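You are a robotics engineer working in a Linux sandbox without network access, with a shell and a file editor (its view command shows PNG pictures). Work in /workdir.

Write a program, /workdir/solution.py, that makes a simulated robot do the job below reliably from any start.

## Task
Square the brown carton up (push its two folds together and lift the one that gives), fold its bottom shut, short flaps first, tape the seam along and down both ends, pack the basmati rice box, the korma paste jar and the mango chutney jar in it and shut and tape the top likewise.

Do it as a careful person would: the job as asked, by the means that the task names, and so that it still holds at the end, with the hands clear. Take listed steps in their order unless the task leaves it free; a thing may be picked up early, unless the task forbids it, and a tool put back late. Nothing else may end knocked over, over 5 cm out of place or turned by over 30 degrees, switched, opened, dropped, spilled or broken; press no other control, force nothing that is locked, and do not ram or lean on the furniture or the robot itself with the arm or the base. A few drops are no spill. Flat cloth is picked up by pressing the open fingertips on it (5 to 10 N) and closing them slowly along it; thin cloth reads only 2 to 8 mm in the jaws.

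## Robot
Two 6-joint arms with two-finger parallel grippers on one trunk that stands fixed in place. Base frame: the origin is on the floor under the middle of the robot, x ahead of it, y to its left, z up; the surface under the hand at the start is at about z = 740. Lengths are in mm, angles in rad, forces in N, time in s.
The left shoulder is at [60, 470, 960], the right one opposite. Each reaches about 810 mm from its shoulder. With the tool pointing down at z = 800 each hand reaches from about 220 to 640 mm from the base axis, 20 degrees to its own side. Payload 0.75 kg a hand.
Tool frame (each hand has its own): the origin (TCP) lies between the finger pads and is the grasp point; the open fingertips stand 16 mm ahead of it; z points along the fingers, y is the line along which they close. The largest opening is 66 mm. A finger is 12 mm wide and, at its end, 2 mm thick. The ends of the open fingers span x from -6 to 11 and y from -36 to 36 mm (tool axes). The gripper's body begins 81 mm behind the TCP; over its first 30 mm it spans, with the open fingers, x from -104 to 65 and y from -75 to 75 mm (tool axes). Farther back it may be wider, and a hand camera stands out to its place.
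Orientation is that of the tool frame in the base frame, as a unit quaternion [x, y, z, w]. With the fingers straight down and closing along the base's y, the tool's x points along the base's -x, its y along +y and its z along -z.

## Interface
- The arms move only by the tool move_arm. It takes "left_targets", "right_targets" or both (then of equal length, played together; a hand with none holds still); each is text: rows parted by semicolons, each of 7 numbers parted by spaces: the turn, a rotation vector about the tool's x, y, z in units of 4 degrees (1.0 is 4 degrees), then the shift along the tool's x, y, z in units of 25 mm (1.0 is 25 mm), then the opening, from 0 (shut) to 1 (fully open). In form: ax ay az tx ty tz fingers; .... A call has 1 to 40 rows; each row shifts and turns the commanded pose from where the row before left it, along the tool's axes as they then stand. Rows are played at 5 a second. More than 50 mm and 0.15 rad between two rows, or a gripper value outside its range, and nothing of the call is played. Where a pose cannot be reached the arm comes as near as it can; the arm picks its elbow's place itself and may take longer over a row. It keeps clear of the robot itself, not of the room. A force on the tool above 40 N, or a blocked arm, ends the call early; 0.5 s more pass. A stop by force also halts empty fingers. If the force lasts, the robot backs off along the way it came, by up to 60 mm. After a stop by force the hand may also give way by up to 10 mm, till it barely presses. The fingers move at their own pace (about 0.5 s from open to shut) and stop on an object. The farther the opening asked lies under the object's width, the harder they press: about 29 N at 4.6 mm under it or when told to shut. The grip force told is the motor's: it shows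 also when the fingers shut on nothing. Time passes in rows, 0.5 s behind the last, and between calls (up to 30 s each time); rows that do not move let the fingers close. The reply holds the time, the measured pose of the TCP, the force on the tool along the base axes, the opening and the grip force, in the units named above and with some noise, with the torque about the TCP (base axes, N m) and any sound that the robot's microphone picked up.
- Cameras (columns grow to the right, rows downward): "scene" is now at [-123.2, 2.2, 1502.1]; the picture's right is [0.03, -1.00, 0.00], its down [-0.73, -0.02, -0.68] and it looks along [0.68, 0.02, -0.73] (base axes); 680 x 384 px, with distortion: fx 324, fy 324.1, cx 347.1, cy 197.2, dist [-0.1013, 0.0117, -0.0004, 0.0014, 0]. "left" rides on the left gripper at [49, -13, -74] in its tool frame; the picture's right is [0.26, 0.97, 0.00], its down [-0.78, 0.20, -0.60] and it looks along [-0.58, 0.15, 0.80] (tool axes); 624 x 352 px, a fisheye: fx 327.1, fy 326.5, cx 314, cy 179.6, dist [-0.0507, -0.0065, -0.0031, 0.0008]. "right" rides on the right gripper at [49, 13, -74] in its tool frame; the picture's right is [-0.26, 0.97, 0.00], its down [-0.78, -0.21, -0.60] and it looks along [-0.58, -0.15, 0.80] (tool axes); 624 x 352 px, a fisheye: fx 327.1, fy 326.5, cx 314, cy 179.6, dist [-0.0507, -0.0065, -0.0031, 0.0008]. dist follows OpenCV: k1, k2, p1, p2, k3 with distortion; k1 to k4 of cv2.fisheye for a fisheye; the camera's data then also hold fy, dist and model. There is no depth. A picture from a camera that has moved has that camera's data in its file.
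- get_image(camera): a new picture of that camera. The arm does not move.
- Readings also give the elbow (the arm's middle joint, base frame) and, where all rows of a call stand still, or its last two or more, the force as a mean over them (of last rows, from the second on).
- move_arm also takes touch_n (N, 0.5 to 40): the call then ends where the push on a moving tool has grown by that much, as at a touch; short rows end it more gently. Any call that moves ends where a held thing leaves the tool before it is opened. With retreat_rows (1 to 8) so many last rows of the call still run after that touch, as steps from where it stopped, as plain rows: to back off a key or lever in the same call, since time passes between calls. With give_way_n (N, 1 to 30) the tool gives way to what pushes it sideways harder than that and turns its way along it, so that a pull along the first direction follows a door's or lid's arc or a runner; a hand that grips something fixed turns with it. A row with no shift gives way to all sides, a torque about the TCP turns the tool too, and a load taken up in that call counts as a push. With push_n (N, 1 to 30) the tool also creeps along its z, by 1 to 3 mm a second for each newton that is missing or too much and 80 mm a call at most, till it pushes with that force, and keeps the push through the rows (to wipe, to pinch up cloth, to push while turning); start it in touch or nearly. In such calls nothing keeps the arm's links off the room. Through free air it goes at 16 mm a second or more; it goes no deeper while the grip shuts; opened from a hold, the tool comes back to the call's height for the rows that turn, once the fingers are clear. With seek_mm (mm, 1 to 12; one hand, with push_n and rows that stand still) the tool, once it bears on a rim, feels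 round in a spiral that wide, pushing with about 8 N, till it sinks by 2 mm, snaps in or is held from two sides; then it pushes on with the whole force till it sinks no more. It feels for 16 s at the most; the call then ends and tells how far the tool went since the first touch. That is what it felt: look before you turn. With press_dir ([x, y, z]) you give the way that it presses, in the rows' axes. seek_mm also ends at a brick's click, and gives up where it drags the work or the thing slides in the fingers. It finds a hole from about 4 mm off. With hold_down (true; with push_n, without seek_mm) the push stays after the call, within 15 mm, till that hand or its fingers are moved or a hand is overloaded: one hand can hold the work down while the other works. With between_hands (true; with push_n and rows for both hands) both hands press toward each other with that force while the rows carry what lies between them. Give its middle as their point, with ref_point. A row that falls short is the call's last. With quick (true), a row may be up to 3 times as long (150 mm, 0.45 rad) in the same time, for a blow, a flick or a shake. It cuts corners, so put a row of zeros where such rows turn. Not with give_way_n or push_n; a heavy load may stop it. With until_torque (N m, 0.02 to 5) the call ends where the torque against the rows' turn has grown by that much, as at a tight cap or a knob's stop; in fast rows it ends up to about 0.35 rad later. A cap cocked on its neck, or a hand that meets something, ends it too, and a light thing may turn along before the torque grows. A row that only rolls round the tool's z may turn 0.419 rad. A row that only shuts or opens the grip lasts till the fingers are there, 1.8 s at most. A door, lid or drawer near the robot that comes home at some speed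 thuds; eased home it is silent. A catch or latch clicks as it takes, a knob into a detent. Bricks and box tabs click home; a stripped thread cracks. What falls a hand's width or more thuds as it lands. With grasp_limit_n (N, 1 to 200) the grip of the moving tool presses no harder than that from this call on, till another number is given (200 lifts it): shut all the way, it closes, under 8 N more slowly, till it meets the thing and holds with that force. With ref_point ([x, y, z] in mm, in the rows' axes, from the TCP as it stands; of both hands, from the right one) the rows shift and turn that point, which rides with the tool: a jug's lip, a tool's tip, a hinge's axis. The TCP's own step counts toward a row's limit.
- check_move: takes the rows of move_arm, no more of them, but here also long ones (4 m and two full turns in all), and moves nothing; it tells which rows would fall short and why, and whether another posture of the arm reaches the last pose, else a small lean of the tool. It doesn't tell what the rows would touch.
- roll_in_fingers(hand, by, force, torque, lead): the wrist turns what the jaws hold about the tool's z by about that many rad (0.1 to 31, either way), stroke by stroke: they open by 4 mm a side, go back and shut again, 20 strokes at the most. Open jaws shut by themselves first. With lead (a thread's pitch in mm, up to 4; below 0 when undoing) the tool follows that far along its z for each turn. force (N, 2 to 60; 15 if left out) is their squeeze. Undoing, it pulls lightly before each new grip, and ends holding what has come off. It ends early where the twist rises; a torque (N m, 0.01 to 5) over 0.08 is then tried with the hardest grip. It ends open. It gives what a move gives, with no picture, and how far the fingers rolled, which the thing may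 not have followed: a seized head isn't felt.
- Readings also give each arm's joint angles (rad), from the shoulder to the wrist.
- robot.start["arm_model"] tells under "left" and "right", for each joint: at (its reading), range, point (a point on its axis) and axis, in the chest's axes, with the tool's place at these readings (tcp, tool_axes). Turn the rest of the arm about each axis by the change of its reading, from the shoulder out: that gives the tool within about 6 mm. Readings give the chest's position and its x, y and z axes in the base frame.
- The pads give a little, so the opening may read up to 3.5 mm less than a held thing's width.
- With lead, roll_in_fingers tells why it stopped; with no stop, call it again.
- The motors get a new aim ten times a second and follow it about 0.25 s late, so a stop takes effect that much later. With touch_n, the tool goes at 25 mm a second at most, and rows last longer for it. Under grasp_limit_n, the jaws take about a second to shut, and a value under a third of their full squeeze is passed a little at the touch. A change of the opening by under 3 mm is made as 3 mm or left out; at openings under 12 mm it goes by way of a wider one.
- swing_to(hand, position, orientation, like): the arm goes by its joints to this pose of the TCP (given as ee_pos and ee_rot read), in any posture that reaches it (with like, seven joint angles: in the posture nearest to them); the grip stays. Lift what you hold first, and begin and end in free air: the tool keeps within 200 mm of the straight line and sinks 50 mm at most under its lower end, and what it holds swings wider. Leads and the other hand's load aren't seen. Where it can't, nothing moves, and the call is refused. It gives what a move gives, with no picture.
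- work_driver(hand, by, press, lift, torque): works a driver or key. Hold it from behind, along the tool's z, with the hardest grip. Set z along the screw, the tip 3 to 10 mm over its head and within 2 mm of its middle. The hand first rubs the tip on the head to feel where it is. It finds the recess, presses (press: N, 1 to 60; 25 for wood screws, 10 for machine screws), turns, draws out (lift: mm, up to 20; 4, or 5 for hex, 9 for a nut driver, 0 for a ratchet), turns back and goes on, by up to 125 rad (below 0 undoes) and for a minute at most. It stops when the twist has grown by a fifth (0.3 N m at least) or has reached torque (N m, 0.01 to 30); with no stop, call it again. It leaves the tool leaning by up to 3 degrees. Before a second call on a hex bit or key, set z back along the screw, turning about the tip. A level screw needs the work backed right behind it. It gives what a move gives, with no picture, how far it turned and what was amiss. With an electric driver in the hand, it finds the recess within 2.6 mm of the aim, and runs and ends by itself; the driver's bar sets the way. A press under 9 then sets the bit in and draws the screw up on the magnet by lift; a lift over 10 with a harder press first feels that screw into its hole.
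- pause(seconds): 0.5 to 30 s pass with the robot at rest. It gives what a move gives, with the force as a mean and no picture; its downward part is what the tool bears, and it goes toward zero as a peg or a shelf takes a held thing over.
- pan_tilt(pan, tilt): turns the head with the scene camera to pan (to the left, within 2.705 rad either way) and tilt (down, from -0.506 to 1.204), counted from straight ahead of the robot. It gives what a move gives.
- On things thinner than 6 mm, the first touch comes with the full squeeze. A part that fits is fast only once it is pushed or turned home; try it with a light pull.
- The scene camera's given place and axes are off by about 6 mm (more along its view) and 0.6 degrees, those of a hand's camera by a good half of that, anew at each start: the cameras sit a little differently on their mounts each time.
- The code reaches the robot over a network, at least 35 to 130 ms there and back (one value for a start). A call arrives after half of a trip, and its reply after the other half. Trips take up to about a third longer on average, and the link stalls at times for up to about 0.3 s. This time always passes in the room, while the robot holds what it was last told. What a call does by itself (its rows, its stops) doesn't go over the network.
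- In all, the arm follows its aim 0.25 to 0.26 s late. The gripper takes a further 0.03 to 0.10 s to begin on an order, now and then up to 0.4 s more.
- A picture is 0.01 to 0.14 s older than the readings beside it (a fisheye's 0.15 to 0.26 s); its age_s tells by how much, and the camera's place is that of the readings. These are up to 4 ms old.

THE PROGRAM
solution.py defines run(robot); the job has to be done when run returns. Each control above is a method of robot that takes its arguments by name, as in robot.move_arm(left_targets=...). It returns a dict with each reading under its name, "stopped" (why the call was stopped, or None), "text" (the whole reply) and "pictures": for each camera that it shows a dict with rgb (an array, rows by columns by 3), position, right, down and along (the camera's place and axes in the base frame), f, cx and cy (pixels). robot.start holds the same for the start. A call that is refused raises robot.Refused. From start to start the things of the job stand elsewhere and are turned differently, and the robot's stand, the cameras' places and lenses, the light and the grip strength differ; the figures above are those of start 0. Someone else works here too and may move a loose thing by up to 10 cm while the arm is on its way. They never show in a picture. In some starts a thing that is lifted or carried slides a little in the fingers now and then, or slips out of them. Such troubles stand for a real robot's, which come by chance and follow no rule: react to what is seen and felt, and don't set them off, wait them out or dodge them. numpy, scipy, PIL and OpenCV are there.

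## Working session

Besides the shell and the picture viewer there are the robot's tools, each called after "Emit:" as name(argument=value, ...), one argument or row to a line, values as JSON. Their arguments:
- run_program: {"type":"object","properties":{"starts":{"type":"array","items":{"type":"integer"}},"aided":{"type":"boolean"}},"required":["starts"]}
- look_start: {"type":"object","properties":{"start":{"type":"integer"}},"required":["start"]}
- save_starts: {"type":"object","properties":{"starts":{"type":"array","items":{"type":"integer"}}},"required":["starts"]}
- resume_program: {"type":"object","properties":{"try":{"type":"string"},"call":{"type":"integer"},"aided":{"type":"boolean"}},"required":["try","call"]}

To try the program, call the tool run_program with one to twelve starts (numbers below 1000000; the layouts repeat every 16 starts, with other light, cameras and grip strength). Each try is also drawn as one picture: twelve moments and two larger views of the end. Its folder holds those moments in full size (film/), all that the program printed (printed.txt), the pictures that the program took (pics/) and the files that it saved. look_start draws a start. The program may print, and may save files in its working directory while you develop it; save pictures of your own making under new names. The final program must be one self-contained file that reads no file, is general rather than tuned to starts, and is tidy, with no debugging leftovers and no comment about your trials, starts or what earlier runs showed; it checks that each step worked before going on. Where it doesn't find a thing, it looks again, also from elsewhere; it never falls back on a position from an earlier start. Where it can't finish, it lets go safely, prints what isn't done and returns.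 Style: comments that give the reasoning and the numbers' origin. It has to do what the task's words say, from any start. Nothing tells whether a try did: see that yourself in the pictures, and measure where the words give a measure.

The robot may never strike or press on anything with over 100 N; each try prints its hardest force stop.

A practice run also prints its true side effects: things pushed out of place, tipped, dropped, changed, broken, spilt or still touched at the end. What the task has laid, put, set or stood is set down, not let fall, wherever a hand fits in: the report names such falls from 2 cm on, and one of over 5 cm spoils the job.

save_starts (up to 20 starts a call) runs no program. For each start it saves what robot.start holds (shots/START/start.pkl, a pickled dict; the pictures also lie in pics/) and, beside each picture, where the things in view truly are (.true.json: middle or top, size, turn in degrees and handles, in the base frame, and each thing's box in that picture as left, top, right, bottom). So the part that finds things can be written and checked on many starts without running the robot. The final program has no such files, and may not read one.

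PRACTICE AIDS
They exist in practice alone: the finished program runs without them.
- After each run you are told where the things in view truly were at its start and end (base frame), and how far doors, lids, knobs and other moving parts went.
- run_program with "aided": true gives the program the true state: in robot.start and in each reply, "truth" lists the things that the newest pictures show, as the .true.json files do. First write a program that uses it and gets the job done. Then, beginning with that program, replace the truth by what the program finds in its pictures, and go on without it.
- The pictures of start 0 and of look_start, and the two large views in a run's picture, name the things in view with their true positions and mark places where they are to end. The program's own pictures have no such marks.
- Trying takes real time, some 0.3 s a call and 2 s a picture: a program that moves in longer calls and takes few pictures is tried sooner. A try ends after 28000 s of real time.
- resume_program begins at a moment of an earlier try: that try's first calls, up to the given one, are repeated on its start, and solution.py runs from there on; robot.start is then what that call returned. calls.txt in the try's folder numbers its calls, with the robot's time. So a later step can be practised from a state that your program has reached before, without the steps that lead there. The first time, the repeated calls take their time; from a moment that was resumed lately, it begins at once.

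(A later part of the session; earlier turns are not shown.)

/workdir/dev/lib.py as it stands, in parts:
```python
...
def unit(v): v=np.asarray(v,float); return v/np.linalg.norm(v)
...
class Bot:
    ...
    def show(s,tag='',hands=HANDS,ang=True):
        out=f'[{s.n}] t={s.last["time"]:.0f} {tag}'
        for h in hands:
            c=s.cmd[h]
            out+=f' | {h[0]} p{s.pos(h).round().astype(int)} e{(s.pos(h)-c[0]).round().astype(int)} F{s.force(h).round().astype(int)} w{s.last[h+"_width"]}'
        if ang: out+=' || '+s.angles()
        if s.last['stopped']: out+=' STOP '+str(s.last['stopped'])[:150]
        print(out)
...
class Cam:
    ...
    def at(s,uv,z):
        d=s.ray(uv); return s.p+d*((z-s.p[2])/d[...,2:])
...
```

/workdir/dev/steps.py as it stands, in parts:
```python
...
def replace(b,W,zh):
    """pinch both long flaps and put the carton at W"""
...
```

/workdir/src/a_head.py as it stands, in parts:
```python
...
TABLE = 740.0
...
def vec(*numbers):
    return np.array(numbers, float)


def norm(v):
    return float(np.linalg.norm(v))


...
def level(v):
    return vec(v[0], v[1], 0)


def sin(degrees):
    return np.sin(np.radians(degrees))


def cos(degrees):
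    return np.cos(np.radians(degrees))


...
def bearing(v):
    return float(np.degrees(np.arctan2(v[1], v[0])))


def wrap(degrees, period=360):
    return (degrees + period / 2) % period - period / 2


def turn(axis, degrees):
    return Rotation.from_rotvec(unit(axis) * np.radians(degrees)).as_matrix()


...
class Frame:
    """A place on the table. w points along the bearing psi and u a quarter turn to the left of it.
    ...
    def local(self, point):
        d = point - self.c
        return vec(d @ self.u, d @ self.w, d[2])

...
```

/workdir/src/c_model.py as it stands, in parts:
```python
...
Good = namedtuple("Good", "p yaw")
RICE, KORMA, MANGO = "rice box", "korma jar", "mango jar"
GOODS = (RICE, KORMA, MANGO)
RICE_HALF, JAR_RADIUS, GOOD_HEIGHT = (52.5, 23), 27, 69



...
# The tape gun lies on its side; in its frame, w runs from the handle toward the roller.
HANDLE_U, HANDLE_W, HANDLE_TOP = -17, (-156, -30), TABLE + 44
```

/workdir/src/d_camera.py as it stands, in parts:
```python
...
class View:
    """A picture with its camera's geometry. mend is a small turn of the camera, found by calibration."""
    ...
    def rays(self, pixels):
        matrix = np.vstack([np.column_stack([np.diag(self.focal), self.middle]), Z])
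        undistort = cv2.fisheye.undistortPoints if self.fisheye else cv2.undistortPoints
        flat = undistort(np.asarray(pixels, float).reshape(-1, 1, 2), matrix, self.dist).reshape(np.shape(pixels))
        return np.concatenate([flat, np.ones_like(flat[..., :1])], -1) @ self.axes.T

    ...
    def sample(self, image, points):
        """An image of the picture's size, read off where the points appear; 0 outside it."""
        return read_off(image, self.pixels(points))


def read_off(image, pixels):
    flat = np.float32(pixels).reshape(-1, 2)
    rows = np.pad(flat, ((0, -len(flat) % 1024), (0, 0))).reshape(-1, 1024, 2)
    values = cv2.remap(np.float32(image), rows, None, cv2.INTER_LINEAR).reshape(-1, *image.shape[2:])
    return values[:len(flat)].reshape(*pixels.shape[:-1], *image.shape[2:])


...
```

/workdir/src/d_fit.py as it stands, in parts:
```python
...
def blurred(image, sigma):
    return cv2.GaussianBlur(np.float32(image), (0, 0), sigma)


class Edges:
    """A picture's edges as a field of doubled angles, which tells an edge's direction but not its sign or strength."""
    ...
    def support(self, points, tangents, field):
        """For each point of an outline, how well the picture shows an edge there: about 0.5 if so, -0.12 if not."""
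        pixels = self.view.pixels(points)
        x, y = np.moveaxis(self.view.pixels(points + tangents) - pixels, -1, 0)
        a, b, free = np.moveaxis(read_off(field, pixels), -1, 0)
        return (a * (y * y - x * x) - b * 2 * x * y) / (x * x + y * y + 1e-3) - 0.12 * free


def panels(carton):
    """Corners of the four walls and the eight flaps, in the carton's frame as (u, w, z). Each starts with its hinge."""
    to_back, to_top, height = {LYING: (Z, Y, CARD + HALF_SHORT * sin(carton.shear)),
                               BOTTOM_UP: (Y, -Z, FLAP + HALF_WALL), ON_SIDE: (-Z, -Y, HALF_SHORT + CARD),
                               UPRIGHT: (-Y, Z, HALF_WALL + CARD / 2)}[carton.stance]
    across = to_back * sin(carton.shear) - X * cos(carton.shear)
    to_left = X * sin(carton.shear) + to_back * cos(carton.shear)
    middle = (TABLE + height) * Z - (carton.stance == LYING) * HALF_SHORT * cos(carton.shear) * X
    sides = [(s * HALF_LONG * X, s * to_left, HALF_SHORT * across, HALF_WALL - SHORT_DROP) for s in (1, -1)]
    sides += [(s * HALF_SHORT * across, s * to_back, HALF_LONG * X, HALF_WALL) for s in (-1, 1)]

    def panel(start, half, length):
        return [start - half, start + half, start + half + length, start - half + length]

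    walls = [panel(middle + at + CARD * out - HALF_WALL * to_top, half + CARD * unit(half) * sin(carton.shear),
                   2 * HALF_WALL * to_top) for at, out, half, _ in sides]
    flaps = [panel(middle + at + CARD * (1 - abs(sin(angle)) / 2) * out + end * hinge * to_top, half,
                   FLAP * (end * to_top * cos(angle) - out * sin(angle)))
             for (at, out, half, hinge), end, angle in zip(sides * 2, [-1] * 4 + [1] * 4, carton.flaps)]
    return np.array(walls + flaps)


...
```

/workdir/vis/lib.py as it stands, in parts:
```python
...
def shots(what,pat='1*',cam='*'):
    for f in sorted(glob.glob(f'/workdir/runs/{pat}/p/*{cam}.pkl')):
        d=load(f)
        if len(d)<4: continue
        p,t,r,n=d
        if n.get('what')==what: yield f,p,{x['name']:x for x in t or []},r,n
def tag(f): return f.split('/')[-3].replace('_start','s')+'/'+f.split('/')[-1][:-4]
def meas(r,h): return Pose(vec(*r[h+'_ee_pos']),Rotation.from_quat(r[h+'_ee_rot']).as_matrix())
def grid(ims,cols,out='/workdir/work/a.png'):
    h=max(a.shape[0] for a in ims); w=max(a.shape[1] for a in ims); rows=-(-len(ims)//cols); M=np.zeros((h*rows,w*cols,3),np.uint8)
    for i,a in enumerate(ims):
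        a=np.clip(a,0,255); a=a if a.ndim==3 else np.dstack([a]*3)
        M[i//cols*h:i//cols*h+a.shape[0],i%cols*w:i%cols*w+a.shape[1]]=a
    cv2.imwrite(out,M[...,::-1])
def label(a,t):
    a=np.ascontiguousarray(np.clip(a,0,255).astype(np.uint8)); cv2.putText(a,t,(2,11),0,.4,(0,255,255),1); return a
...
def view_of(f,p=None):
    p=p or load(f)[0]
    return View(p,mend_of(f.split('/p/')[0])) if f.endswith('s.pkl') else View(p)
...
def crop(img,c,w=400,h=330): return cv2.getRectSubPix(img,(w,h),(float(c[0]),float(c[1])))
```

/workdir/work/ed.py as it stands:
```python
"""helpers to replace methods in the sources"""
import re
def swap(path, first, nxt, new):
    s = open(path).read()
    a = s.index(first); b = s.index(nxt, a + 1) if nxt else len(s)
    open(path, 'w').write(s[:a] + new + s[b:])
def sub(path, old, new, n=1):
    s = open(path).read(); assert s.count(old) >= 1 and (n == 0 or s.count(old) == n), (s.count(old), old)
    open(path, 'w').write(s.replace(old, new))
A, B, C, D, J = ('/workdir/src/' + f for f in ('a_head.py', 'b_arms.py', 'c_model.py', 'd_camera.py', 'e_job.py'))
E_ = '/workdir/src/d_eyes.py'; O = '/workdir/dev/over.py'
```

View /workdir/work/a.png

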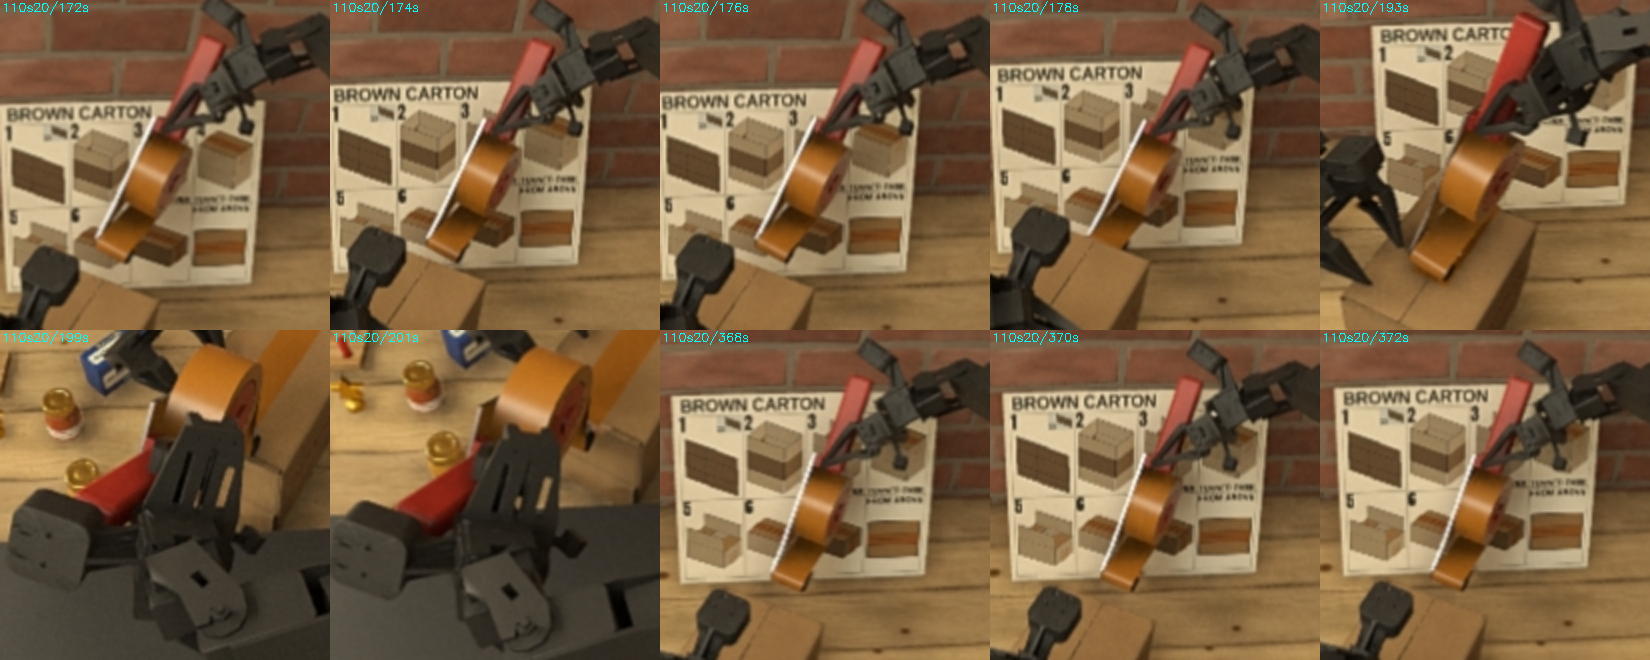

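View /workdir/work/b.png

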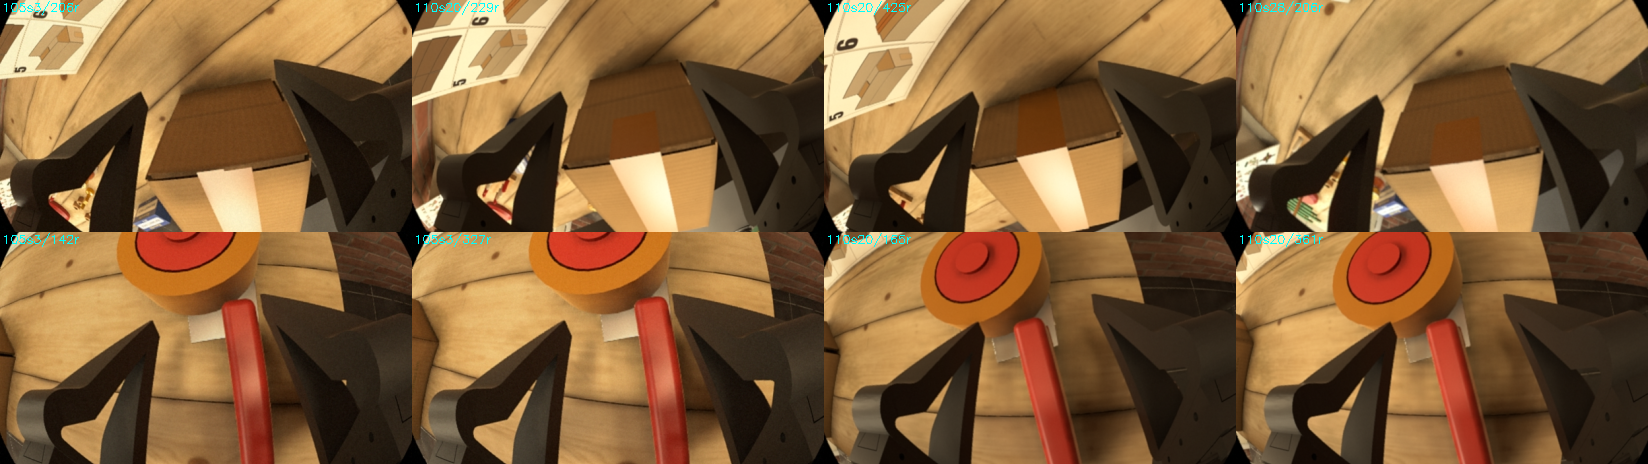

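```bash
cd /workdir && cp -r src bak/src110 && git mv 2>/dev/null; mv src/d_camera.py src/d1_camera.py; mv src/d_fit.py src/d3_carton.py
python3 - <<'E'
s=open('/workdir/src/d3_carton.py').read()
a=s.index('def panels(carton)')
open('/workdir/src/d1_camera.py','a').write(s[:a].rstrip()+'\n')
open('/workdir/src/d3_carton.py','w').write('\n\n'+s[a:])
s=open('/workdir/work/ed.py').read()
s=s.replace("'d_camera.py'","'d1_camera.py'").replace("E_ = '/workdir/src/d_eyes.py'","T_, K_, E_ = ('/workdir/src/' + f for f in ('d2_things.py', 'd3_carton.py', 'd4_eyes.py'))")
open('/workdir/work/ed.py','w').write(s)
E
cat > src/d2_things.py <<'E'


# Colours as log(red / green) and log(green / blue), which shade leaves alone. Taken against the
# table's, they hardly depend on the light either. Each is given by its middle and its spread.
PINE = (0.24, 0.45)
GOLD = ((0.15, 0.55), (0.17, 0.33))
CHUTNEY = ((0.45, 0.22), (0.2, 0.27))
BLUE = ((-0.5, -1.0), (0.5, 0.45))
COOL = ((-0.4, -0.8), (0.6, 0.66))
RED = ((0.9, -0.05), (0.5, 0.3))
ORANGE = ((0.33, 0.6), (0.2, 0.35))


def tints(view):
    red, green, blue = np.moveaxis(np.log(blurred(view.rgb, 0.6) + 10), -1, 0)
    tint = np.dstack([red - green, green - blue])
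    pine = (abs(tint - PINE) < (0.1, 0.15)).all(-1)
    return tint - (np.median(tint[pine], 0) if pine.any() else PINE)


def coloured(tint, colour):
    """1 where a picture has the colour, fading to 0 beyond the colour's spread."""
    middle, spread = colour
    return np.float32(np.clip(0.5 + 2 * (1 - np.linalg.norm((tint - middle) / spread, axis=-1)), 0, 1))


def arc(radius, z, start=0, end=360, count=24, middle=(0, 0)):
    """Points (u, w, z) round a circle, counted from the direction w."""
    angles = start + (np.arange(count) + 0.5) * (end - start) / count
    return np.column_stack([middle[0] + radius * sin(angles), middle[1] + radius * cos(angles), np.full(count, z)])


def patch(us, ws, zs):
    return np.stack(np.meshgrid(us, ws, zs), -1).reshape(-1, 3)


def turned(points, places):
    """Points or directions (u, w, z) in the axes of each of some places, which are rows of x, y, psi and rise."""
    c, s, zero = cos(places[:, 2]), sin(places[:, 2]), np.zeros(len(places))
    return np.float32(points) @ np.float32([[-s, c, zero], [c, s, zero], [zero, zero, zero + 1]]).transpose(2, 0, 1)


def placed(points, places):
    return turned(points, places) + np.float32(places[:, None, (0, 1, 3)])


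def shows(view, image, points, places):
    """For each place, the mean of an image over the points."""
    return view.sample(image, placed(points, places)).mean(-1)


def lattice(middle, halves, counts):
    axes = [np.linspace(-half, half, 2 * count + 1) if half else [0] for half, count in zip(halves, counts)]
    return np.stack(np.meshgrid(*axes), -1).reshape(-1, len(halves)) + middle


def climb(score, options, halves, rounds=4):
    """The best of some rows of numbers, made better on ever finer lattices; gives its score, too."""
    for k in range(rounds + 1):
        scores = score(options)
        best = options[scores.argmax()]
        options = lattice(best, np.array(halves) / 2 ** k, [2] * len(best))
    return scores.max(), best


def rim(view, points, gap):
    """Pixels just inside and just outside the outline of a convex body."""
    hull = cv2.convexHull(np.float32(view.pixels(points)))[:, 0]
    sides = np.roll(hull, -1, 0) - hull
    ends = np.cumsum(np.linalg.norm(sides, axis=1))
    way = np.arange(0, ends[-1], 1.5)
    side = np.searchsorted(ends, way)
    along = sides[side] / np.linalg.norm(sides[side], axis=1, keepdims=True)
    pixels = hull[side] + sides[side] - along * (ends[side] - way)[:, None]
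    outward = along[:, ::-1] * (1, -1)
    return pixels - gap * outward, pixels + gap * outward


def jar_in(view, name):
    """A gold lid on a body of the jar's colour, with something else around it. Gives a score of up to 1, too."""
    tint = tints(view)
    gold, body = coloured(tint, GOLD), coloured(tint, GOLD if name == KORMA else CHUTNEY)
    either = np.maximum(gold, coloured(tint, CHUTNEY))
    lid = np.vstack([arc(19, GOOD_TOP, count=12), arc(10, GOOD_TOP, count=6)])
    front = np.vstack([arc(JAR_RADIUS, TABLE + z, 110, 250, 7) for z in (28, 40)])
    beside = np.vstack([arc(30, GOOD_TOP, -90, 90, 10), patch((-34, 34), 0, TABLE + vec(20, 32, 44))])

    def score(spots):
        away = np.degrees(np.arctan2(*(spots - view.eye[:2]).T[::-1]))
        places = np.column_stack([spots, away, 0 * away])
        return (0.55 * shows(view, gold, lid, places) + 0.45 * shows(view, body, front, places)
                - 0.6 * shows(view, either, beside, places))

    spots = lattice((480, 200), (300, 480), (60, 96))
    spots = spots[view.sample(blurred(gold, 3), np.insert(spots, 2, GOOD_TOP, 1)) > 0.3]
    if not len(spots):
        return 0, None
    fit, spot = climb(score, spots, (4, 4), 2)
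    return fit, Good(level(spot), 0)


def rice_in(view):
    """The only blue thing: the box whose outline fits, with a blue border on its top. Gives a score of up to 1, too."""
    tint = tints(view)
    blue, cool = coloured(tint, BLUE), coloured(tint, COOL)
    spots = np.insert(lattice((480, 200), (300, 480), (60, 96)), 2, TABLE + 45, 1)
    rough = spots[view.sample(blurred(blue, 12), spots).argmax()]
    long, short = RICE_HALF
    corners = patch((-short, short), (-long, long), (TABLE, GOOD_TOP))
    border = patch((4 - short, short - 4), np.linspace(4 - long, long - 4, 12), GOOD_TOP)
    options = []
    for yaw in range(0, 180, 4):
        places = lattice((*rough[:2], yaw, 0), (36, 27, 0, 0), (12, 9, 0, 0))
        inside, outside = rim(view, placed(corners, places[len(places) // 2][None])[0], 1.5)
        shifts = (view.pixels(placed(vec(0, 0, rough[2])[None], places)) - view.pixels(rough))
        scores = (0.5 * (read_off(cool, inside + shifts) - read_off(cool, outside + shifts)).mean(-1)
                  + 0.5 * shows(view, blue, border, places) - read_off(blue, outside + shifts).mean(-1))
        options.append((scores.max(), Good(level(places[scores.argmax()]), yaw)))
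    return max(options, key=lambda option: option[0])


def top_in(view, name, good):
    """A lid or the box's top from close above. Its size tells its height, which comes as the result's z."""
    tint, edges = tints(view), Edges(view)
    if name == RICE:
        image = coloured(tint, BLUE)

        def line(more):
            long, short = vec(*RICE_HALF) + more
            return np.vstack([patch((-short, short), np.linspace(-48, 48, 20), GOOD_TOP),
                              patch(np.linspace(-20, 20, 12), (-long, long), GOOD_TOP)])
        tangents = np.repeat([Y, X], (40, 24), 0)
    else:
        image = coloured(tint, GOLD)

        def line(more):
            return arc(LID_RADIUS + more, GOOD_TOP, count=48)
        tangents = arc(1, 0, 90, 450, 48)
    image = blurred(image, 2)

    def score(places):
        return (shows(view, image, line(-2), places) - shows(view, image, line(2), places)
                + edges.support(placed(line(0), places), turned(tangents, places), edges.coarse).mean(-1))

    spin = 12 * (name == RICE)
    fit, (x, y, yaw, rise) = climb(score, lattice((*good.p[:2], good.yaw, 0), (33, 33, spin, 12), (11, 11, 3, 1)),
                                   (3, 3, spin / 3, 8))
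    return fit, Good(vec(x, y, rise), yaw)


def gun_in(view):
    """The tape gun as it lies: a red hub in an orange roll, and a red handle. Gives a score of up to 1, too."""
    tint = tints(view)
    red, orange = coloured(tint, RED), coloured(tint, ORANGE)
    top = TABLE + 55

    def roll(places, middle=(0, 0)):
        return (shows(view, red, arc(32, top, middle=middle), places) + shows(view, orange, arc(46, top, middle=middle), places)) / 2

    _, hub = climb(roll, lattice((480, -400, 0, 0), (300, 400, 0, 0), (40, 50, 0, 0)), (6, 6, 0, 0), 2)
    along = np.linspace(*HANDLE_W, 12)[1:-1]

    def whole(places):
        return (roll(places, ROLL) + shows(view, red, patch(HANDLE_U + vec(-6, 6), along, HANDLE_TOP - 8), places)
                - shows(view, red, patch(HANDLE_U + vec(-24, 24), along, HANDLE_TOP - 16), places)) / 2

    turns = [(*Frame(hub, psi).at(-ROLL[0], -ROLL[1], 0)[:2], psi, 0) for psi in range(-180, 180, 3)]
    fit, (x, y, psi, _) = climb(whole, np.array(turns), (3, 3, 2, 0), 2)
    return fit, Frame((x, y), psi)


def roller_in(view, axes, roller):
    """Where the held gun's roller is, given the gun's axes and the roller's expected place; None if it doesn't show.

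    The outlines of roll and handle are slid and turned in the picture. That tells nothing of the
    distance from the camera, which stays as expected.
    """
    tint = tints(view)
    free = np.float32(blurred(view.rgb, 1)[..., 0] > 0.42 * np.percentile(view.rgb[..., 0], 80))
    roll = np.vstack([arc(54, z, middle=ROLL) for z in (-24, 24)])
    handle = patch(HANDLE_U + vec(-11, 11), HANDLE_W, (-16, 16))
    pivot = view.pixels(roller)
    parts = [(coloured(tint, colour), [pixels - pivot for pixels in rim(view, roller + (body - (*NOSE, 0)) @ axes.T, 2)])
             for colour, body in ((ORANGE, roll), (RED, handle))]

    def score(options):
        c, s = cos(options[:, 2]), sin(options[:, 2])
        spin = np.array([[c, s], [-s, c]]).transpose(2, 0, 1)
        total = -0.003 * options[:, 2] ** 2 / 4
        for image, outline in parts:
            inside, outside = (pixels @ spin + pivot + options[:, None, :2] for pixels in outline)
            total = total + ((read_off(image, inside) - read_off(image, outside)) * read_off(free, outside)).mean(-1)
        return total

    fit, (*shift, _) = climb(score, lattice((0, 0, 0), (21, 21, 9), (14, 14, 4)), (1.5, 1.5, 2), 3)
    return fit, view.eye + unit(view.rays(pivot + shift)) * norm(roller - view.eye)
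E
python3 - <<'E'
exec(open('/workdir/work/ed.py').read())
sub(C,"RICE_HALF, JAR_RADIUS, GOOD_HEIGHT = (52.5, 23), 27, 69\n\n","RICE_HALF, JAR_RADIUS, LID_RADIUS, GOOD_TOP = (52.5, 23), 27, 23, TABLE + 66\n")
sub(C,"HANDLE_U, HANDLE_W, HANDLE_TOP = -17, (-156, -30), TABLE + 44\n","HANDLE_U, HANDLE_W, HANDLE_TOP = -17, (-156, -30), TABLE + 44\nROLL, NOSE = (10, 38), (-55, 138)              # (u, w) of the roll's axle and of the roller's\n")
E
cat > vis/t3.py <<'E'
exec(open('/workdir/vis/lib.py').read())
np.set_printoptions(precision=2)
TN={RICE: 'basmati rice box', KORMA: 'korma paste jar', MANGO: 'mango chutney jar'}
R={}; ims=[]; t0=time.time()
for f,p,T,r,n in shots('goods','1*','s'):
    v=view_of(f,p)
    for nm in GOODS:
        sc,g=rice_in(v) if nm==RICE else jar_in(v,nm)
        t=T.get(TN[nm])
        if not t or t['centre'][2]>776: print(tag(f),nm,'absent',round(sc,2),g and g.p); continue
        e=(*(g.p-t['centre'])[:2],wrap(g.yaw-t['yaw'],180)*(nm==RICE)); R.setdefault(nm,[]).append((sc,*e))
        if norm(e[:2])>10 or abs(e[2])>7 or sc<.4: print(tag(f),nm,round(sc,2),vec(*e),t['tilt']); ims.append(label(cv2.resize(crop(p['rgb'],v.pixels(vec(*t['centre'])),90,90),None,fx=2,fy=2),tag(f)))
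    sc,g=gun_in(v); t=T.get('red tape gun')
    if t:
        e=(*(g.c-t['centre'])[:2],wrap(g.psi-t['yaw'])); R.setdefault('gun',[]).append((sc,*e))
        if norm(e[:2])>14 or abs(e[2])>5: print(tag(f),'gun',round(sc,2),vec(*e))
    else: print(tag(f),'nogun',round(sc,2),end=' ')
print(time.time()-t0)
for k,a in R.items(): print(k,len(a),*np.percentile(a,(0,5,50,95,100),axis=0).T)
if ims: grid(ims[:27],9)
E
python3 vis/t3.py
```

```text
101s2/284s rice box 0.38 [-14.   0.   2.] 0
101s2/284s nogun 0.78 101s2/302s rice box absent 0.39 [279.  -3.   0.]
101s2/302s nogun 0.78 101s2/320s rice box absent 0.41 [279.  -3.   0.]
101s2/320s korma jar 0.59 [10. -8. -0.] 0
101s2/320s nogun 0.78 103s0/014s rice box 0.35 [-13.   5.   3.] 0
103s0/031s rice box 0.35 [-13.   5.   3.] 0
103s0/048s rice box 0.35 [-13.   5.   3.] 0
103s0/066s rice box 0.31 [-15.  11.   0.] 0
103s1/014s rice box 0.47 [-17.   3.   3.] 0
103s1/030s rice box 0.47 [-17.   3.   3.] 0
103s1/046s rice box 0.47 [-17.   3.   3.] 0
103s3/014s rice box 0.25 [-5.  4. -1.] 0
103s3/030s rice box 0.25 [-2.  4. -1.] 0
103s4/014s rice box 0.49 [-15.   5.   4.] 0
103s4/029s rice box 0.49 [-15.   5.   4.] 0
103s5/014s rice box 0.44 [-18.  -5.  -1.] 0
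103s5/030s rice box 0.44 [-18.  -5.  -1.] 0
103s5/030s mango jar 0.76 [-10.  -3.   0.] 0
103s5/049s rice box 0.44 [-18.  -5.  -1.] 0
103s5/049s mango jar 0.65 [ -6. -10.   0.] 0
103s6/014s gun 0.69 [-1.67 -2.73 -6.  ]
103s6/030s gun 0.69 [-1.67 -1.98 -6.  ]
103s6/046s gun 0.69 [-1.67 -2.73 -6.  ]
103s7/013s gun 0.68 [-11.     8.58  -6.  ]
103s7/028s gun 0.68 [-11.     8.58  -6.  ]
103s7/060s gun 0.68 [-11.75   9.33  -5.5 ]
103s8/014s rice box 0.59 [-13.  -5.  -1.] 0
103s8/030s rice box 0.59 [-13.  -5.  -1.] 0
103s8/047s rice box 0.58 [-18.  -5.  -1.] 0
105s0/014s rice box 0.33 [-54.  14.   3.] 0
105s0/031s rice box 0.34 [-13.   5.   3.] 0
105s0/051s rice box 0.34 [-13.   5.   3.] 0
105s0/051s mango jar 0.72 [-9.  8.  0.] 0
105s3/014s rice box 0.26 [-5.  4. -1.] 0
105s3/030s rice box 0.25 [-5.  4. -1.] 0
105s3/264s rice box absent 0.51 [291. -31.   0.]
105s3/283s rice box absent 0.51 [291. -28.   0.]
105s4/014s rice box 0.49 [-15.   5.   4.] 0
105s4/029s rice box 0.49 [-15.   5.   4.] 0
105s5/014s rice box 0.43 [-18.  -5.  -1.] 0
105s5/030s rice box 0.42 [-18.  -5.  -1.] 0
105s5/030s mango jar 0.76 [-11.  -6.   0.] 0
105s5/049s rice box 0.42 [-18.  -5.  -1.] 0
105s5/049s mango jar 0.64 [ -6. -10.   0.] 0
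105s5/069s mango jar 0.66 [ -6. -10.   0.] 0
105s6/014s gun 0.69 [-1.67 -1.98 -6.  ]
105s6/032s gun 0.69 [-1.67 -1.98 -6.  ]
105s6/050s gun 0.69 [-0.92 -1.98 -6.  ]
105s8/014s rice box 0.59 [-13.  -5.  -1.] 0
105s8/031s rice box 0.59 [-13.  -5.  -1.] 0
105s8/051s rice box 0.6 [-13.  -5.  -1.] 0
107s1/014s rice box 0.45 [-17.   3.   3.] 0
107s1/030s rice box 0.45 [-17.   3.   3.] 0
107s1/046s rice box 0.46 [-17.   3.   3.] 0
107s11/046s gun 0.85 [-13.34   4.78   1.5 ]
107s12/013s rice box 0.38 [ 1. -9. -2.] 0
107s12/050s mango jar 0.64 [10. -4.  0.] 0
107s14/015s rice box 0.38 [-1.  7. -4.] 0
107s14/031s rice box 0.37 [-7.  7.  0.] 0
107s14/048s rice box 0.36 [ 0. -5. -1.] 0
107s14/067s rice box 0.35 [ 1. -5. -1.] 0
107s5/014s rice box 0.43 [-18.  -5.  -1.] 0
107s5/031s rice box 0.42 [-60.  -8.  -1.] 0
107s5/050s rice box 0.42 [-18.  -5.  -1.] 0
107s5/072s rice box 0.37 [-2. -9. -2.] 0
107s8/014s rice box 0.58 [-13.  -2.  -1.] 0
107s8/030s rice box 0.57 [-13.  -2.  -1.] 0
107s8/048s rice box 0.56 [-18.  -5.  -1.] 0
107s9/049s rice box 0.21 [-1. -6.  2.] 0
108s12/013s rice box 0.37 [ 1. -9. -2.] 0
108s12/048s mango jar 0.62 [12. -3.  0.] 0
108s8/014s rice box 0.59 [-13.  -5.  -1.] 0
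108s8/030s rice box 0.59 [-13.  -5.  -1.] 0
108s8/048s rice box 0.57 [-18.  -5.  -1.] 0
108s9/048s rice box 0.22 [ 2. -7.  0.] 0
109s12/013s rice box 0.38 [ 1. -9. -2.] 0
109s12/047s mango jar 0.62 [13. -3.  0.] 0
109s15/013s nogun 0.64 109s15/029s nogun 0.64 109s15/044s nogun 0.64 109s15/062s nogun 0.63 110s16/013s rice box 0.38 [-13.   0.   3.] 0
110s16/030s rice box 0.37 [-13.   0.   3.] 0
110s17/014s rice box 0.46 [-17.   5.   3.] 0
110s17/031s rice box 0.46 [-17.   5.   3.] 0
110s17/048s rice box 0.46 [-17.   5.   3.] 0
110s17/069s korma jar 0.83 [-12.   3.   0.] 0
110s20/015s rice box 0.41 [-19.   3.   4.] 0
110s20/030s rice box 0.41 [-19.   3.   4.] 0
110s20/284s rice box absent 0.53 [285.  -4.   0.]
110s20/303s rice box absent 0.54 [282.  -1.   0.]
110s23/013s rice box 0.36 [-8. -4. -2.] 0
110s23/013s gun 0.7 [-2.75  2.83 -5.5 ]
110s23/029s rice box 0.36 [-8. -4. -2.] 0
110s23/029s gun 0.7 [-2.67  3.27 -5.5 ]
110s23/045s rice box 0.36 [-8. -4. -2.] 0
110s23/045s gun 0.7 [-2.67  2.52 -6.  ]
110s23/062s gun 0.7 [-2.67  2.52 -6.  ]
110s26/015s rice box 0.41 [-11.  -8.  -4.] 0
110s26/015s korma jar 0.81 [-12.  -4.   0.] 0
110s26/032s rice box 0.42 [-11.  -8.  -4.] 0
110s26/032s korma jar 0.81 [-8. -9.  0.] 0
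110s28/245s gun 0.65 [-12.5   12.83  -4.5 ]
110s28/266s rice box absent 0.55 [294. -23.   0.]
110s28/266s gun 0.65 [-12.5   11.33  -5.  ]
110s28/286s rice box absent 0.52 [291. -23.   0.]
110s28/286s korma jar absent 0.71 [340. -99.   0.]
110s31/013s nogun 0.7 110s31/029s nogun 0.7 110s31/044s nogun 0.7 110s31/061s nogun 0.7 42.004029750823975
rice box 140 [0.21 0.33 0.5  0.69 0.75] [-60. -18.  -6.   3.   4.] [-9.   -7.05 -1.    5.   14.  ] [-4. -2.  0.  3.  4.]
korma jar 147 [0.56 0.66 0.77 0.87 0.9 ] [-12.  -8.   1.   6.  10.] [-9. -5.  0.  4.  8.] [0. 0. 0. 0. 0.]
mango jar 148 [0.58 0.62 0.72 0.81 0.9 ] [-11.    -8.     3.     8.65  13.  ] [-10.    -3.65   0.     4.     8.  ] [ 0.  0. -0. -0.  0.]
gun 137 [0.65 0.68 0.85 0.9  0.91] [-13.34 -12.51  -4.59   0.06   3.66] [-5.18 -3.23  0.51  6.51 12.83] [-6.  -6.   1.   1.5  2. ]
```

```bash
cd /workdir && cat > vis/t2.py <<'E'
exec(open('/workdir/vis/lib.py').read())
ims=[]
want=('103s0/014s','103s3/014s','107s9/049s','107s5/031s','110s20/015s','107s14/067s')
for f,p,T,r,n in shots('goods','1*','s'):
    if tag(f) in want:
        v=view_of(f,p); t=T['basmati rice box']; g=Frame(t['centre'],t['yaw']); tint=tints(v); c=v.pixels(vec(*t['centre']))
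        for im in (p['rgb'],255*coloured(tint,COOL),255*coloured(tint,BLUE)):
            im=np.uint8(im if im.ndim==3 else np.dstack([im]*3)); im=cv2.resize(im,None,fx=4,fy=4,interpolation=cv2.INTER_CUBIC)
            for q in v.pixels(np.array([g.at(u,w,z) for u in (-23,23) for w in (-52.5,52.5) for z in (740,806)])): cv2.circle(im,tuple(np.int32((q+.5)*4)),2,(0,255,0),-1)
            ims.append(crop(im,(c+.5)*4,190,230))
grid(ims,9)
E
python3 vis/t2.py
```

```text
(no output)
```

View /workdir/work/a.png

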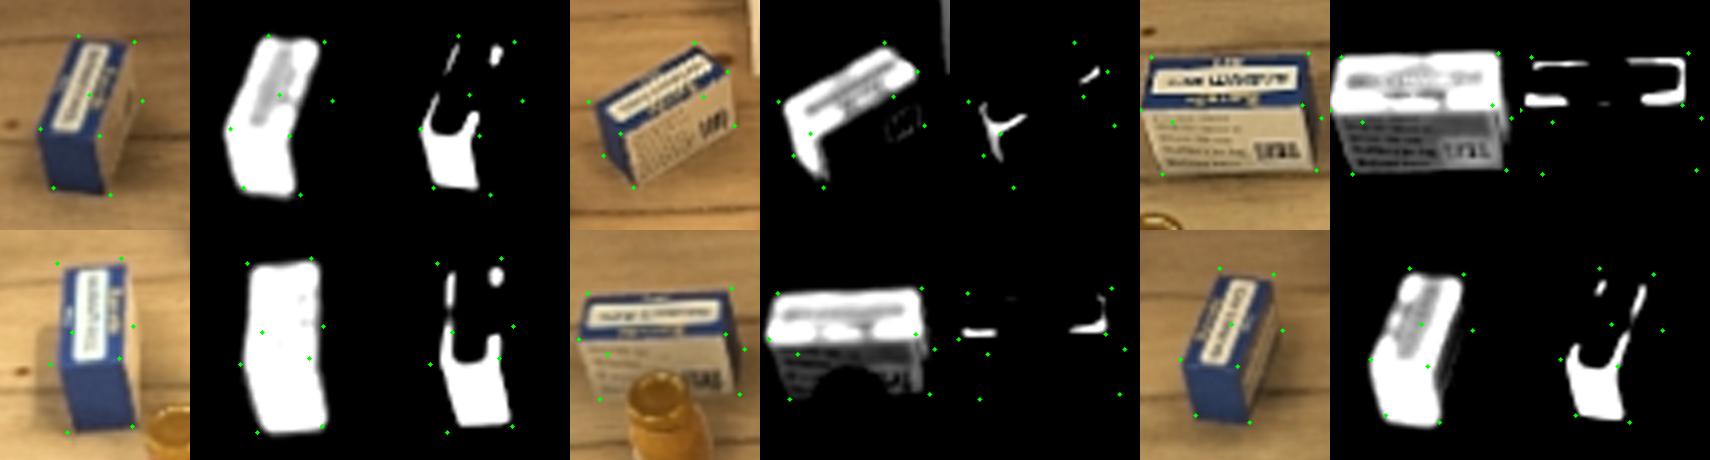

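```bash
cd /workdir && python3 - <<'E'
exec(open('/workdir/work/ed.py').read())
sub(T_,"BLUE = ((-0.5, -1.0), (0.5, 0.45))","BLUE = ((-0.45, -0.95), (0.5, 0.5))")
sub(T_,"the box whose outline fits, with a blue border on its top.","a box whose top and outline are cooler than the table.")
sub(T_,"border = patch((4 - short, short - 4), np.linspace(4 - long, long - 4, 12), GOOD_TOP)","top = patch(np.linspace(4 - short, short - 4, 4), np.linspace(4 - long, long - 4, 8), GOOD_TOP)")
sub(T_,"""        scores = (0.5 * (read_off(cool, inside + shifts) - read_off(cool, outside + shifts)).mean(-1)
                  + 0.5 * shows(view, blue, border, places) - read_off(blue, outside + shifts).mean(-1))
""","""        scores = ((read_off(cool, inside + shifts) - read_off(cool + 2 * blue, outside + shifts)).mean(-1)
                  + shows(view, cool, top, places)) / 2
""")
sub(T_,"    long, short = RICE_HALF\n    corners","    if view.sample(blurred(blue, 12), rough[None])[0] < 0.04:\n        return 0, None\n    long, short = RICE_HALF\n    corners")
s=open('vis/t3.py').read()
s=s.replace("print(tag(f),nm,'absent',round(sc,2),g and g.p)","print(nm[:4],'absent',round(sc,2),end='; ')").replace("norm(e[:2])>10","norm(e[:2])>13").replace("abs(e[2])>5:","abs(e[2])>7:").replace("norm(e[:2])>14","norm(e[:2])>19").replace("else: print(tag(f),'nogun',round(sc,2),end=' ')","")
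open('vis/t3.py','w').write(s)
E
python3 vis/t3.py | tail -22
cat > vis/t4.py <<'E'
exec(open('/workdir/vis/lib.py').read())
np.set_printoptions(precision=2)
A=[];t0=time.time()
for f,p,T,r,n in shots('good','1*','l'):
    v=View(p); nm=n['name']; g0=Good(*n['guess']); sc,g=top_in(v,nm,g0)
    pl=np.array([[*g.p[:2],g.yaw,g.p[2]]]); pts=patch((-23,23),np.linspace(-52.5,52.5,12),GOOD_TOP) if nm==RICE else arc(23,GOOD_TOP)
    im=p['rgb'].copy()
    for q in v.pixels(placed(pts,pl)[0]): cv2.circle(im,tuple(np.int32(q+.5)),2,(0,255,0),-1)
    e=(*(g.p-g0.p),g.yaw-g0.yaw); A.append((nm,sc,e,label(im[:240,180:440],f'{tag(f)} {sc:.2f} {np.int32(e)}')))
print(time.time()-t0)
for nm in GOODS: print(nm,*np.percentile([(a[1],*a[2]) for a in A if a[0]==nm],(0,10,50,90,100),axis=0).T)
A.sort(key=lambda a:a[1]); B=sorted(A,key=lambda a:-abs(a[2][2]))
grid([a[3] for a in A[:6]+B[:6]+A[::20]],6)
E
python3 vis/t4.py
```

```text
105s8/031s rice box 0.77 [-13.  -5.  -1.] 0
105s8/051s rice box 0.77 [-13.  -5.  -1.] 0
107s5/014s rice box 0.76 [-13.  -3.   3.] 0
107s5/031s rice box 0.76 [-13.  -3.   3.] 0
107s5/050s rice box 0.76 [-13.  -3.   3.] 0
107s8/014s rice box 0.76 [-13.  -5.  -1.] 0
107s8/030s rice box 0.76 [-13.  -5.  -1.] 0
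107s8/048s rice box 0.77 [-13.  -5.  -1.] 0
108s8/014s rice box 0.77 [-13.  -5.  -1.] 0
108s8/030s rice box 0.77 [-13.  -5.  -1.] 0
108s8/048s rice box 0.78 [-13.  -5.  -1.] 0
109s12/047s mango jar 0.62 [13. -3.  0.] 0
110s17/014s rice box 0.59 [-17.   5.   3.] 0
110s20/015s rice box 0.67 [-14.   0.   4.] 0
110s20/030s rice box 0.67 [-14.   0.   4.] 0
rice absent 0.69; rice absent 0.7; 110s26/015s rice box 0.73 [-12.  -8.   0.] 0
110s26/032s rice box 0.73 [-12.  -8.   0.] 0
rice absent 0.72; rice absent 0.7; korm absent 0.71; 40.060296297073364
rice box 140 [0.54 0.63 0.77 0.89 0.94] [-17. -13.  -4.   4.   6.] [-8. -5.  0.  5.  7.] [-3. -2.  0.  3.  5.]
korma jar 147 [0.56 0.66 0.77 0.87 0.9 ] [-12.  -8.   1.   6.  10.] [-9. -5.  0.  4.  8.] [0. 0. 0. 0. 0.]
mango jar 148 [0.58 0.62 0.72 0.81 0.9 ] [-11.    -8.     3.     8.65  13.  ] [-10.    -3.65   0.     4.     8.  ] [ 0.  0. -0. -0.  0.]
gun 137 [0.65 0.68 0.85 0.9  0.91] [-13.34 -12.51  -4.59   0.06   3.66] [-5.18 -3.23  0.51  6.51 12.83] [-6.  -6.   1.   1.5  2. ]
14.95048475265503
rice box [0.31 0.69 0.86 0.94 0.97] [-14.62  -6.19   2.25   7.12  33.56] [-14.62  -5.44   0.     9.75  36.38] [-11.  -10.   -3.    1.5   5. ] [-5.5  -3.25  1.25  3.25  4.  ]
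korma jar [0.76 0.94 1.11 1.16 1.2 ] [-0.56  1.24  5.06 11.62 12.38] [-14.06  -9.64  -3.19   4.12   8.81] [-18.  -13.5  -9.5  -7.3  -4.5] [0. 0. 0. 0. 0.]
mango jar [0.91 0.95 1.12 1.17 1.24] [-9.94 -1.88  4.03  9.   12.75] [-11.25 -10.88  -0.28   3.54   5.06] [-17.  -12.4  -9.5  -2.5   9. ] [0. 0. 0. 0. 0.]
```

View /workdir/work/a.png

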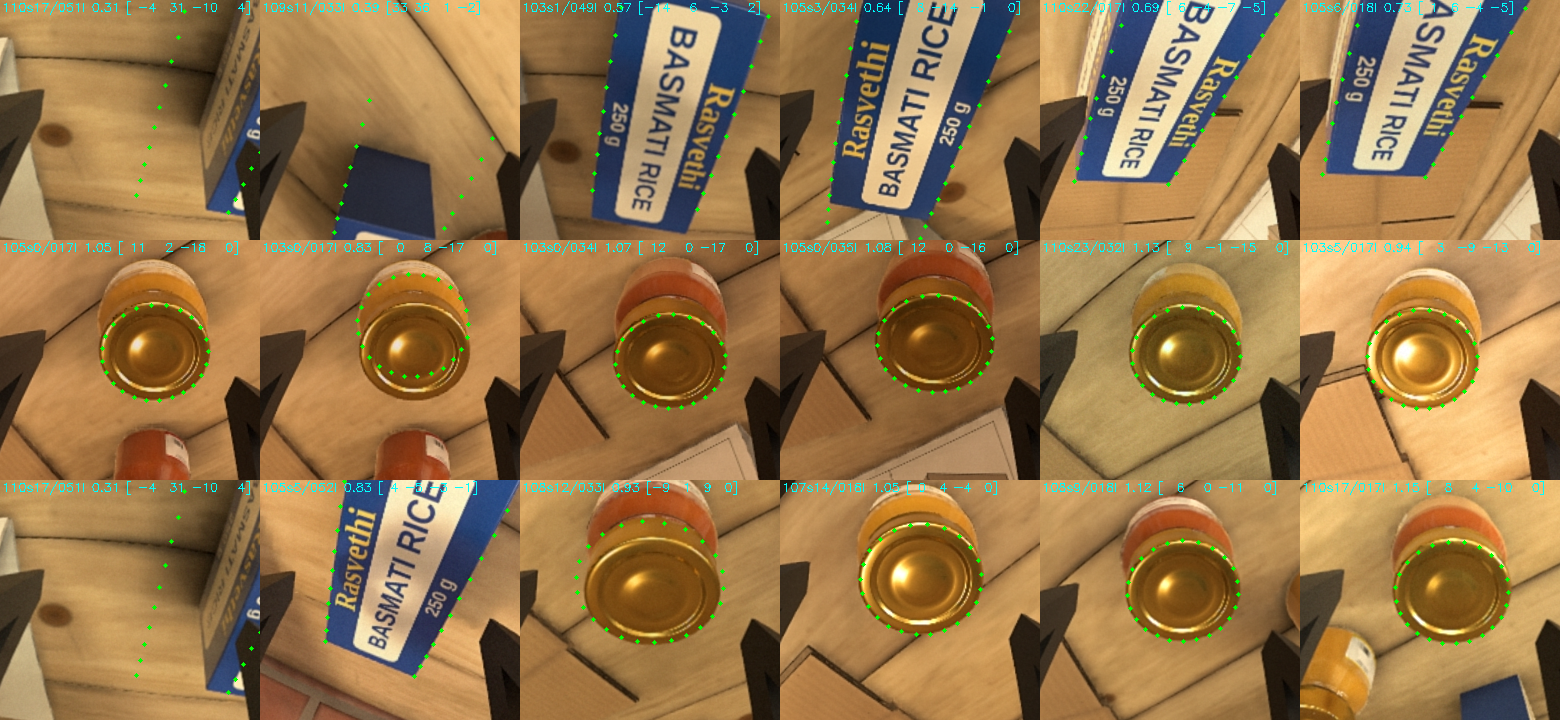

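```bash
cd /workdir && python3 - <<'E'
exec(open('/workdir/work/ed.py').read())
sub(C,"(52.5, 23), 27, 23,","(52.5, 23), 27, 22,")
swap(T_,"def top_in(","def gun_in(",'''def top_in(view, name, good):
    """A lid or the box's top from close above. Its size tells its height, which comes as the result's z."""
    edges = Edges(view)
    image = blurred(coloured(tints(view), BLUE if name == RICE else GOLD), 2)
    if name == RICE:
        yaw, spin, tangents = good.yaw, 4, np.repeat([Y, X], (24, 24), 0)
        inner, line, outer = (np.vstack([patch((-short, short), np.linspace(-48, 48, 12), GOOD_TOP),
                                         patch(np.linspace(-20, 20, 12), (-long, long), GOOD_TOP)])
                              for long, short in RICE_HALF + vec(-2, 0, 2)[:, None])
    else:
        # On its near side the lid is seen against the jar, so only the far side has a contrast in colour.
        yaw, spin, tangents = bearing(good.p - view.eye), 0, arc(1, 0, 90, 450, 48)
        line = arc(LID_RADIUS, GOOD_TOP, count=48)
        inner, outer = (arc(LID_RADIUS + more, GOOD_TOP, -110, 110) for more in (-2, 2))

    def score(places):
        return (shows(view, image, inner, places) - shows(view, image, outer, places)
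                + edges.support(placed(line, places), turned(tangents, places), edges.coarse).mean(-1))

    fit, (x, y, yaw, rise) = climb(score, lattice((*good.p[:2], yaw, -2), (28, 28, 2 * spin, 14), (14, 14, 2, 2)),
                                   (2, 2, spin, 6))
    return fit, Good(vec(x, y, rise), yaw)


''')
E
sed -i 's/arc(23,/arc(22,/; s/e=(\*(g.p-g0.p),g.yaw-g0.yaw)/e=(*(g.p-g0.p),(g.yaw-g0.yaw)*(nm==RICE))/; s/A\[:6\]+B\[:6\]+A\[::20\]/A[2:8]+B[:6]/' vis/t4.py; python3 vis/t4.py
cat > vis/t5.py <<'E'
exec(open('/workdir/vis/lib.py').read())
GL=45; ims=[]
for f,p,T,r,n in shots('roller','*','s'):
    if 'red tape gun' not in T: continue
    v=view_of(f,p); m=meas(r,'right'); G=m.axes@turn(Y,-GL)
    g=T['red tape gun']; C=vec(*g['centre']); e=unit(C-g['handles'][0]); up=-G[:,2]; gz=unit(up-e*(e@up)); gx=turn(gz,-10.36)@e; true=C+138*gx-55*np.cross(gz,gx)
    guess=m.p+G@vec(178,42,10); axes=np.column_stack([-G[:,1],G[:,0],-G[:,2]])
    fit,q=roller_in(v,axes,guess); F=Frame((342,-52),58); ray=unit(true-v.eye); err=q-true
    print(tag(f),f'{fit:.2f}',np.int32(F.local(true)),'err',np.int32(F.local(F.c+err)),'across',round(norm(err-ray*(err@ray))),end=' || ' if len(ims)%2==0 else '\n')
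    im=cv2.resize(p['rgb'],None,fx=2,fy=2,interpolation=cv2.INTER_CUBIC)
    for body in (np.vstack([arc(54,z,middle=ROLL) for z in (-24,24)]),patch(HANDLE_U+vec(-11,11),HANDLE_W,(-16,16))):
        A=np.column_stack([np.cross(gz,gx),gx,gz])
        for x in rim(v,C+body@A.T,0)[0][::2]: cv2.circle(im,tuple(np.int32((x+.5)*2)),1,(0,255,0),-1)
    cv2.circle(im,tuple(np.int32((v.pixels(q)+.5)*2)),3,(0,0,255),-1); cv2.circle(im,tuple(np.int32((v.pixels(true)+.5)*2)),2,(0,255,0),-1)
    ims.append(label(crop(im,v.pixels(C)*2,260,280),tag(f)))
grid([ims[i] for i in (0,3,4,5,12,17,18,22,23,24,37,38)],6,'/workdir/work/b.png')
E
python3 vis/t5.py
```

```text
19.05537223815918
rice box [0.25 0.68 0.79 0.89 0.9 ] [-8.   -4.5   2.25  7.12 18.25] [-9.38 -5.25  0.25  9.75 28.12] [-16.    -9.    -3.12   1.     5.38] [-5.25 -3.5   1.25  2.75  4.5 ]
korma jar [1.16 1.25 1.37 1.43 1.46] [-2.62 -1.18  1.75  7.7   9.  ] [-11.12  -7.38  -1.5    4.95   7.75] [-9.38 -5.62 -3.12 -0.35  1.  ] [ 0. -0.  0.  0.  0.]
mango jar [1.07 1.13 1.39 1.44 1.45] [-6.   -4.47  1.19  5.46  8.5 ] [-9.5  -9.11  1.12  4.05  7.25] [-10.12  -6.01  -3.12   3.12   6.5 ] [0. 0. 0. 0. 0.]
099s2/183s 0.68 [-146    8  907] err [  2 -10  -5] across 12 || 099s2/184s 0.68 [-146    8  907] err [ 2 -8 -4] across 10
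099s2/186s 0.76 [-134    8  853] err [  6 -10  -3] across 12 || 099s2/200s 0.64 [ 50 -27 934] err [ 4 -6 -3] across 8
099s2/206s 0.42 [123 -57 939] err [  7 -15  15] across 11 || 099s2/208s 0.42 [154 -42 914] err [  5 -14  13] across 11
102s2/383s 0.77 [-172   -4  835] err [ 8 -5 -2] across 9 || 102s2/384s 0.78 [-172   -4  835] err [ 8 -5 -2] across 9
102s2/386s 0.81 [-161    2  797] err [10 -6 -1] across 10 || 102s2/401s 0.67 [ 12 -18 861] err [ 8 -3 -1] across 8
102s2/407s 0.50 [100 -34 861] err [  8 -14  12] across 11 || 102s2/409s 0.54 [131  -9 841] err [ 6 -8 12] across 4
105s3/148s 0.88 [-145    9  878] err [21 -1  6] across 11 || 105s3/150s 0.90 [-150   13  908] err [22 -2  7] across 11
105s3/152s 0.87 [-151    7  904] err [20 -1  6] across 11 || 105s3/154s 0.81 [-137    0  857] err [22 -2  7] across 12
105s3/168s 0.69 [ 36   2 935] err [33 -8  0] across 27 || 105s3/174s 0.39 [163  -4 954] err [-43 -35  13] across 57
105s3/176s 0.47 [156  -6 906] err [-23 -24   6] across 34 || 110s20/172s 0.51 [-170   17  920] err [-1 -3 -2] across 5
110s20/174s 0.47 [-163    3  896] err [ 0 -4 -4] across 6 || 110s20/176s 0.44 [-164    4  908] err [-1  0 -2] across 1
110s20/178s 0.48 [-154    3  869] err [ 51  13 -41] across 67 || 110s20/193s 0.53 [ 26   1 936] err [-2  1 -8] across 3
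110s20/199s 0.47 [113 -20 938] err [  0 -15   3] across 15 || 110s20/201s 0.43 [139  -1 912] err [ -2 -18   3] across 17
110s20/368s 0.56 [-170    8  848] err [-1 -7 -9] across 11 || 110s20/370s 0.56 [-172   10  840] err [-2 -3 -4] across 5
110s20/372s 0.57 [-167    9  834] err [ 0 -1 -7] across 6 || 110s20/374s 0.65 [-152   11  796] err [ 1 -2 -9] across 9
110s20/388s 0.62 [ 18   2 861] err [-8  3 -9] across 2 || 110s20/394s 0.47 [109 -24 854] err [ 0 -5  3] across 5
110s20/396s 0.45 [134   2 841] err [ -1 -10   2] across 10 || 110s28/148s 0.50 [-158   20  910] err [ 6 -3 -6] across 10
110s28/150s 0.52 [-156   10  895] err [ 6 -6 -6] across 11 || 110s28/152s 0.50 [-157    5  905] err [ 5 -5 -6] across 10
110s28/154s 0.52 [-144    6  870] err [ 6 -3 -6] across 9 || 110s28/169s 0.55 [ 27  -5 935] err [ 5  0 -6] across 8
110s28/175s 0.40 [129 -26 946] err [ -4 -23   8] across 22 || 110s28/177s 0.40 [141 -17 912] err [ -3 -16  10] across 15
```

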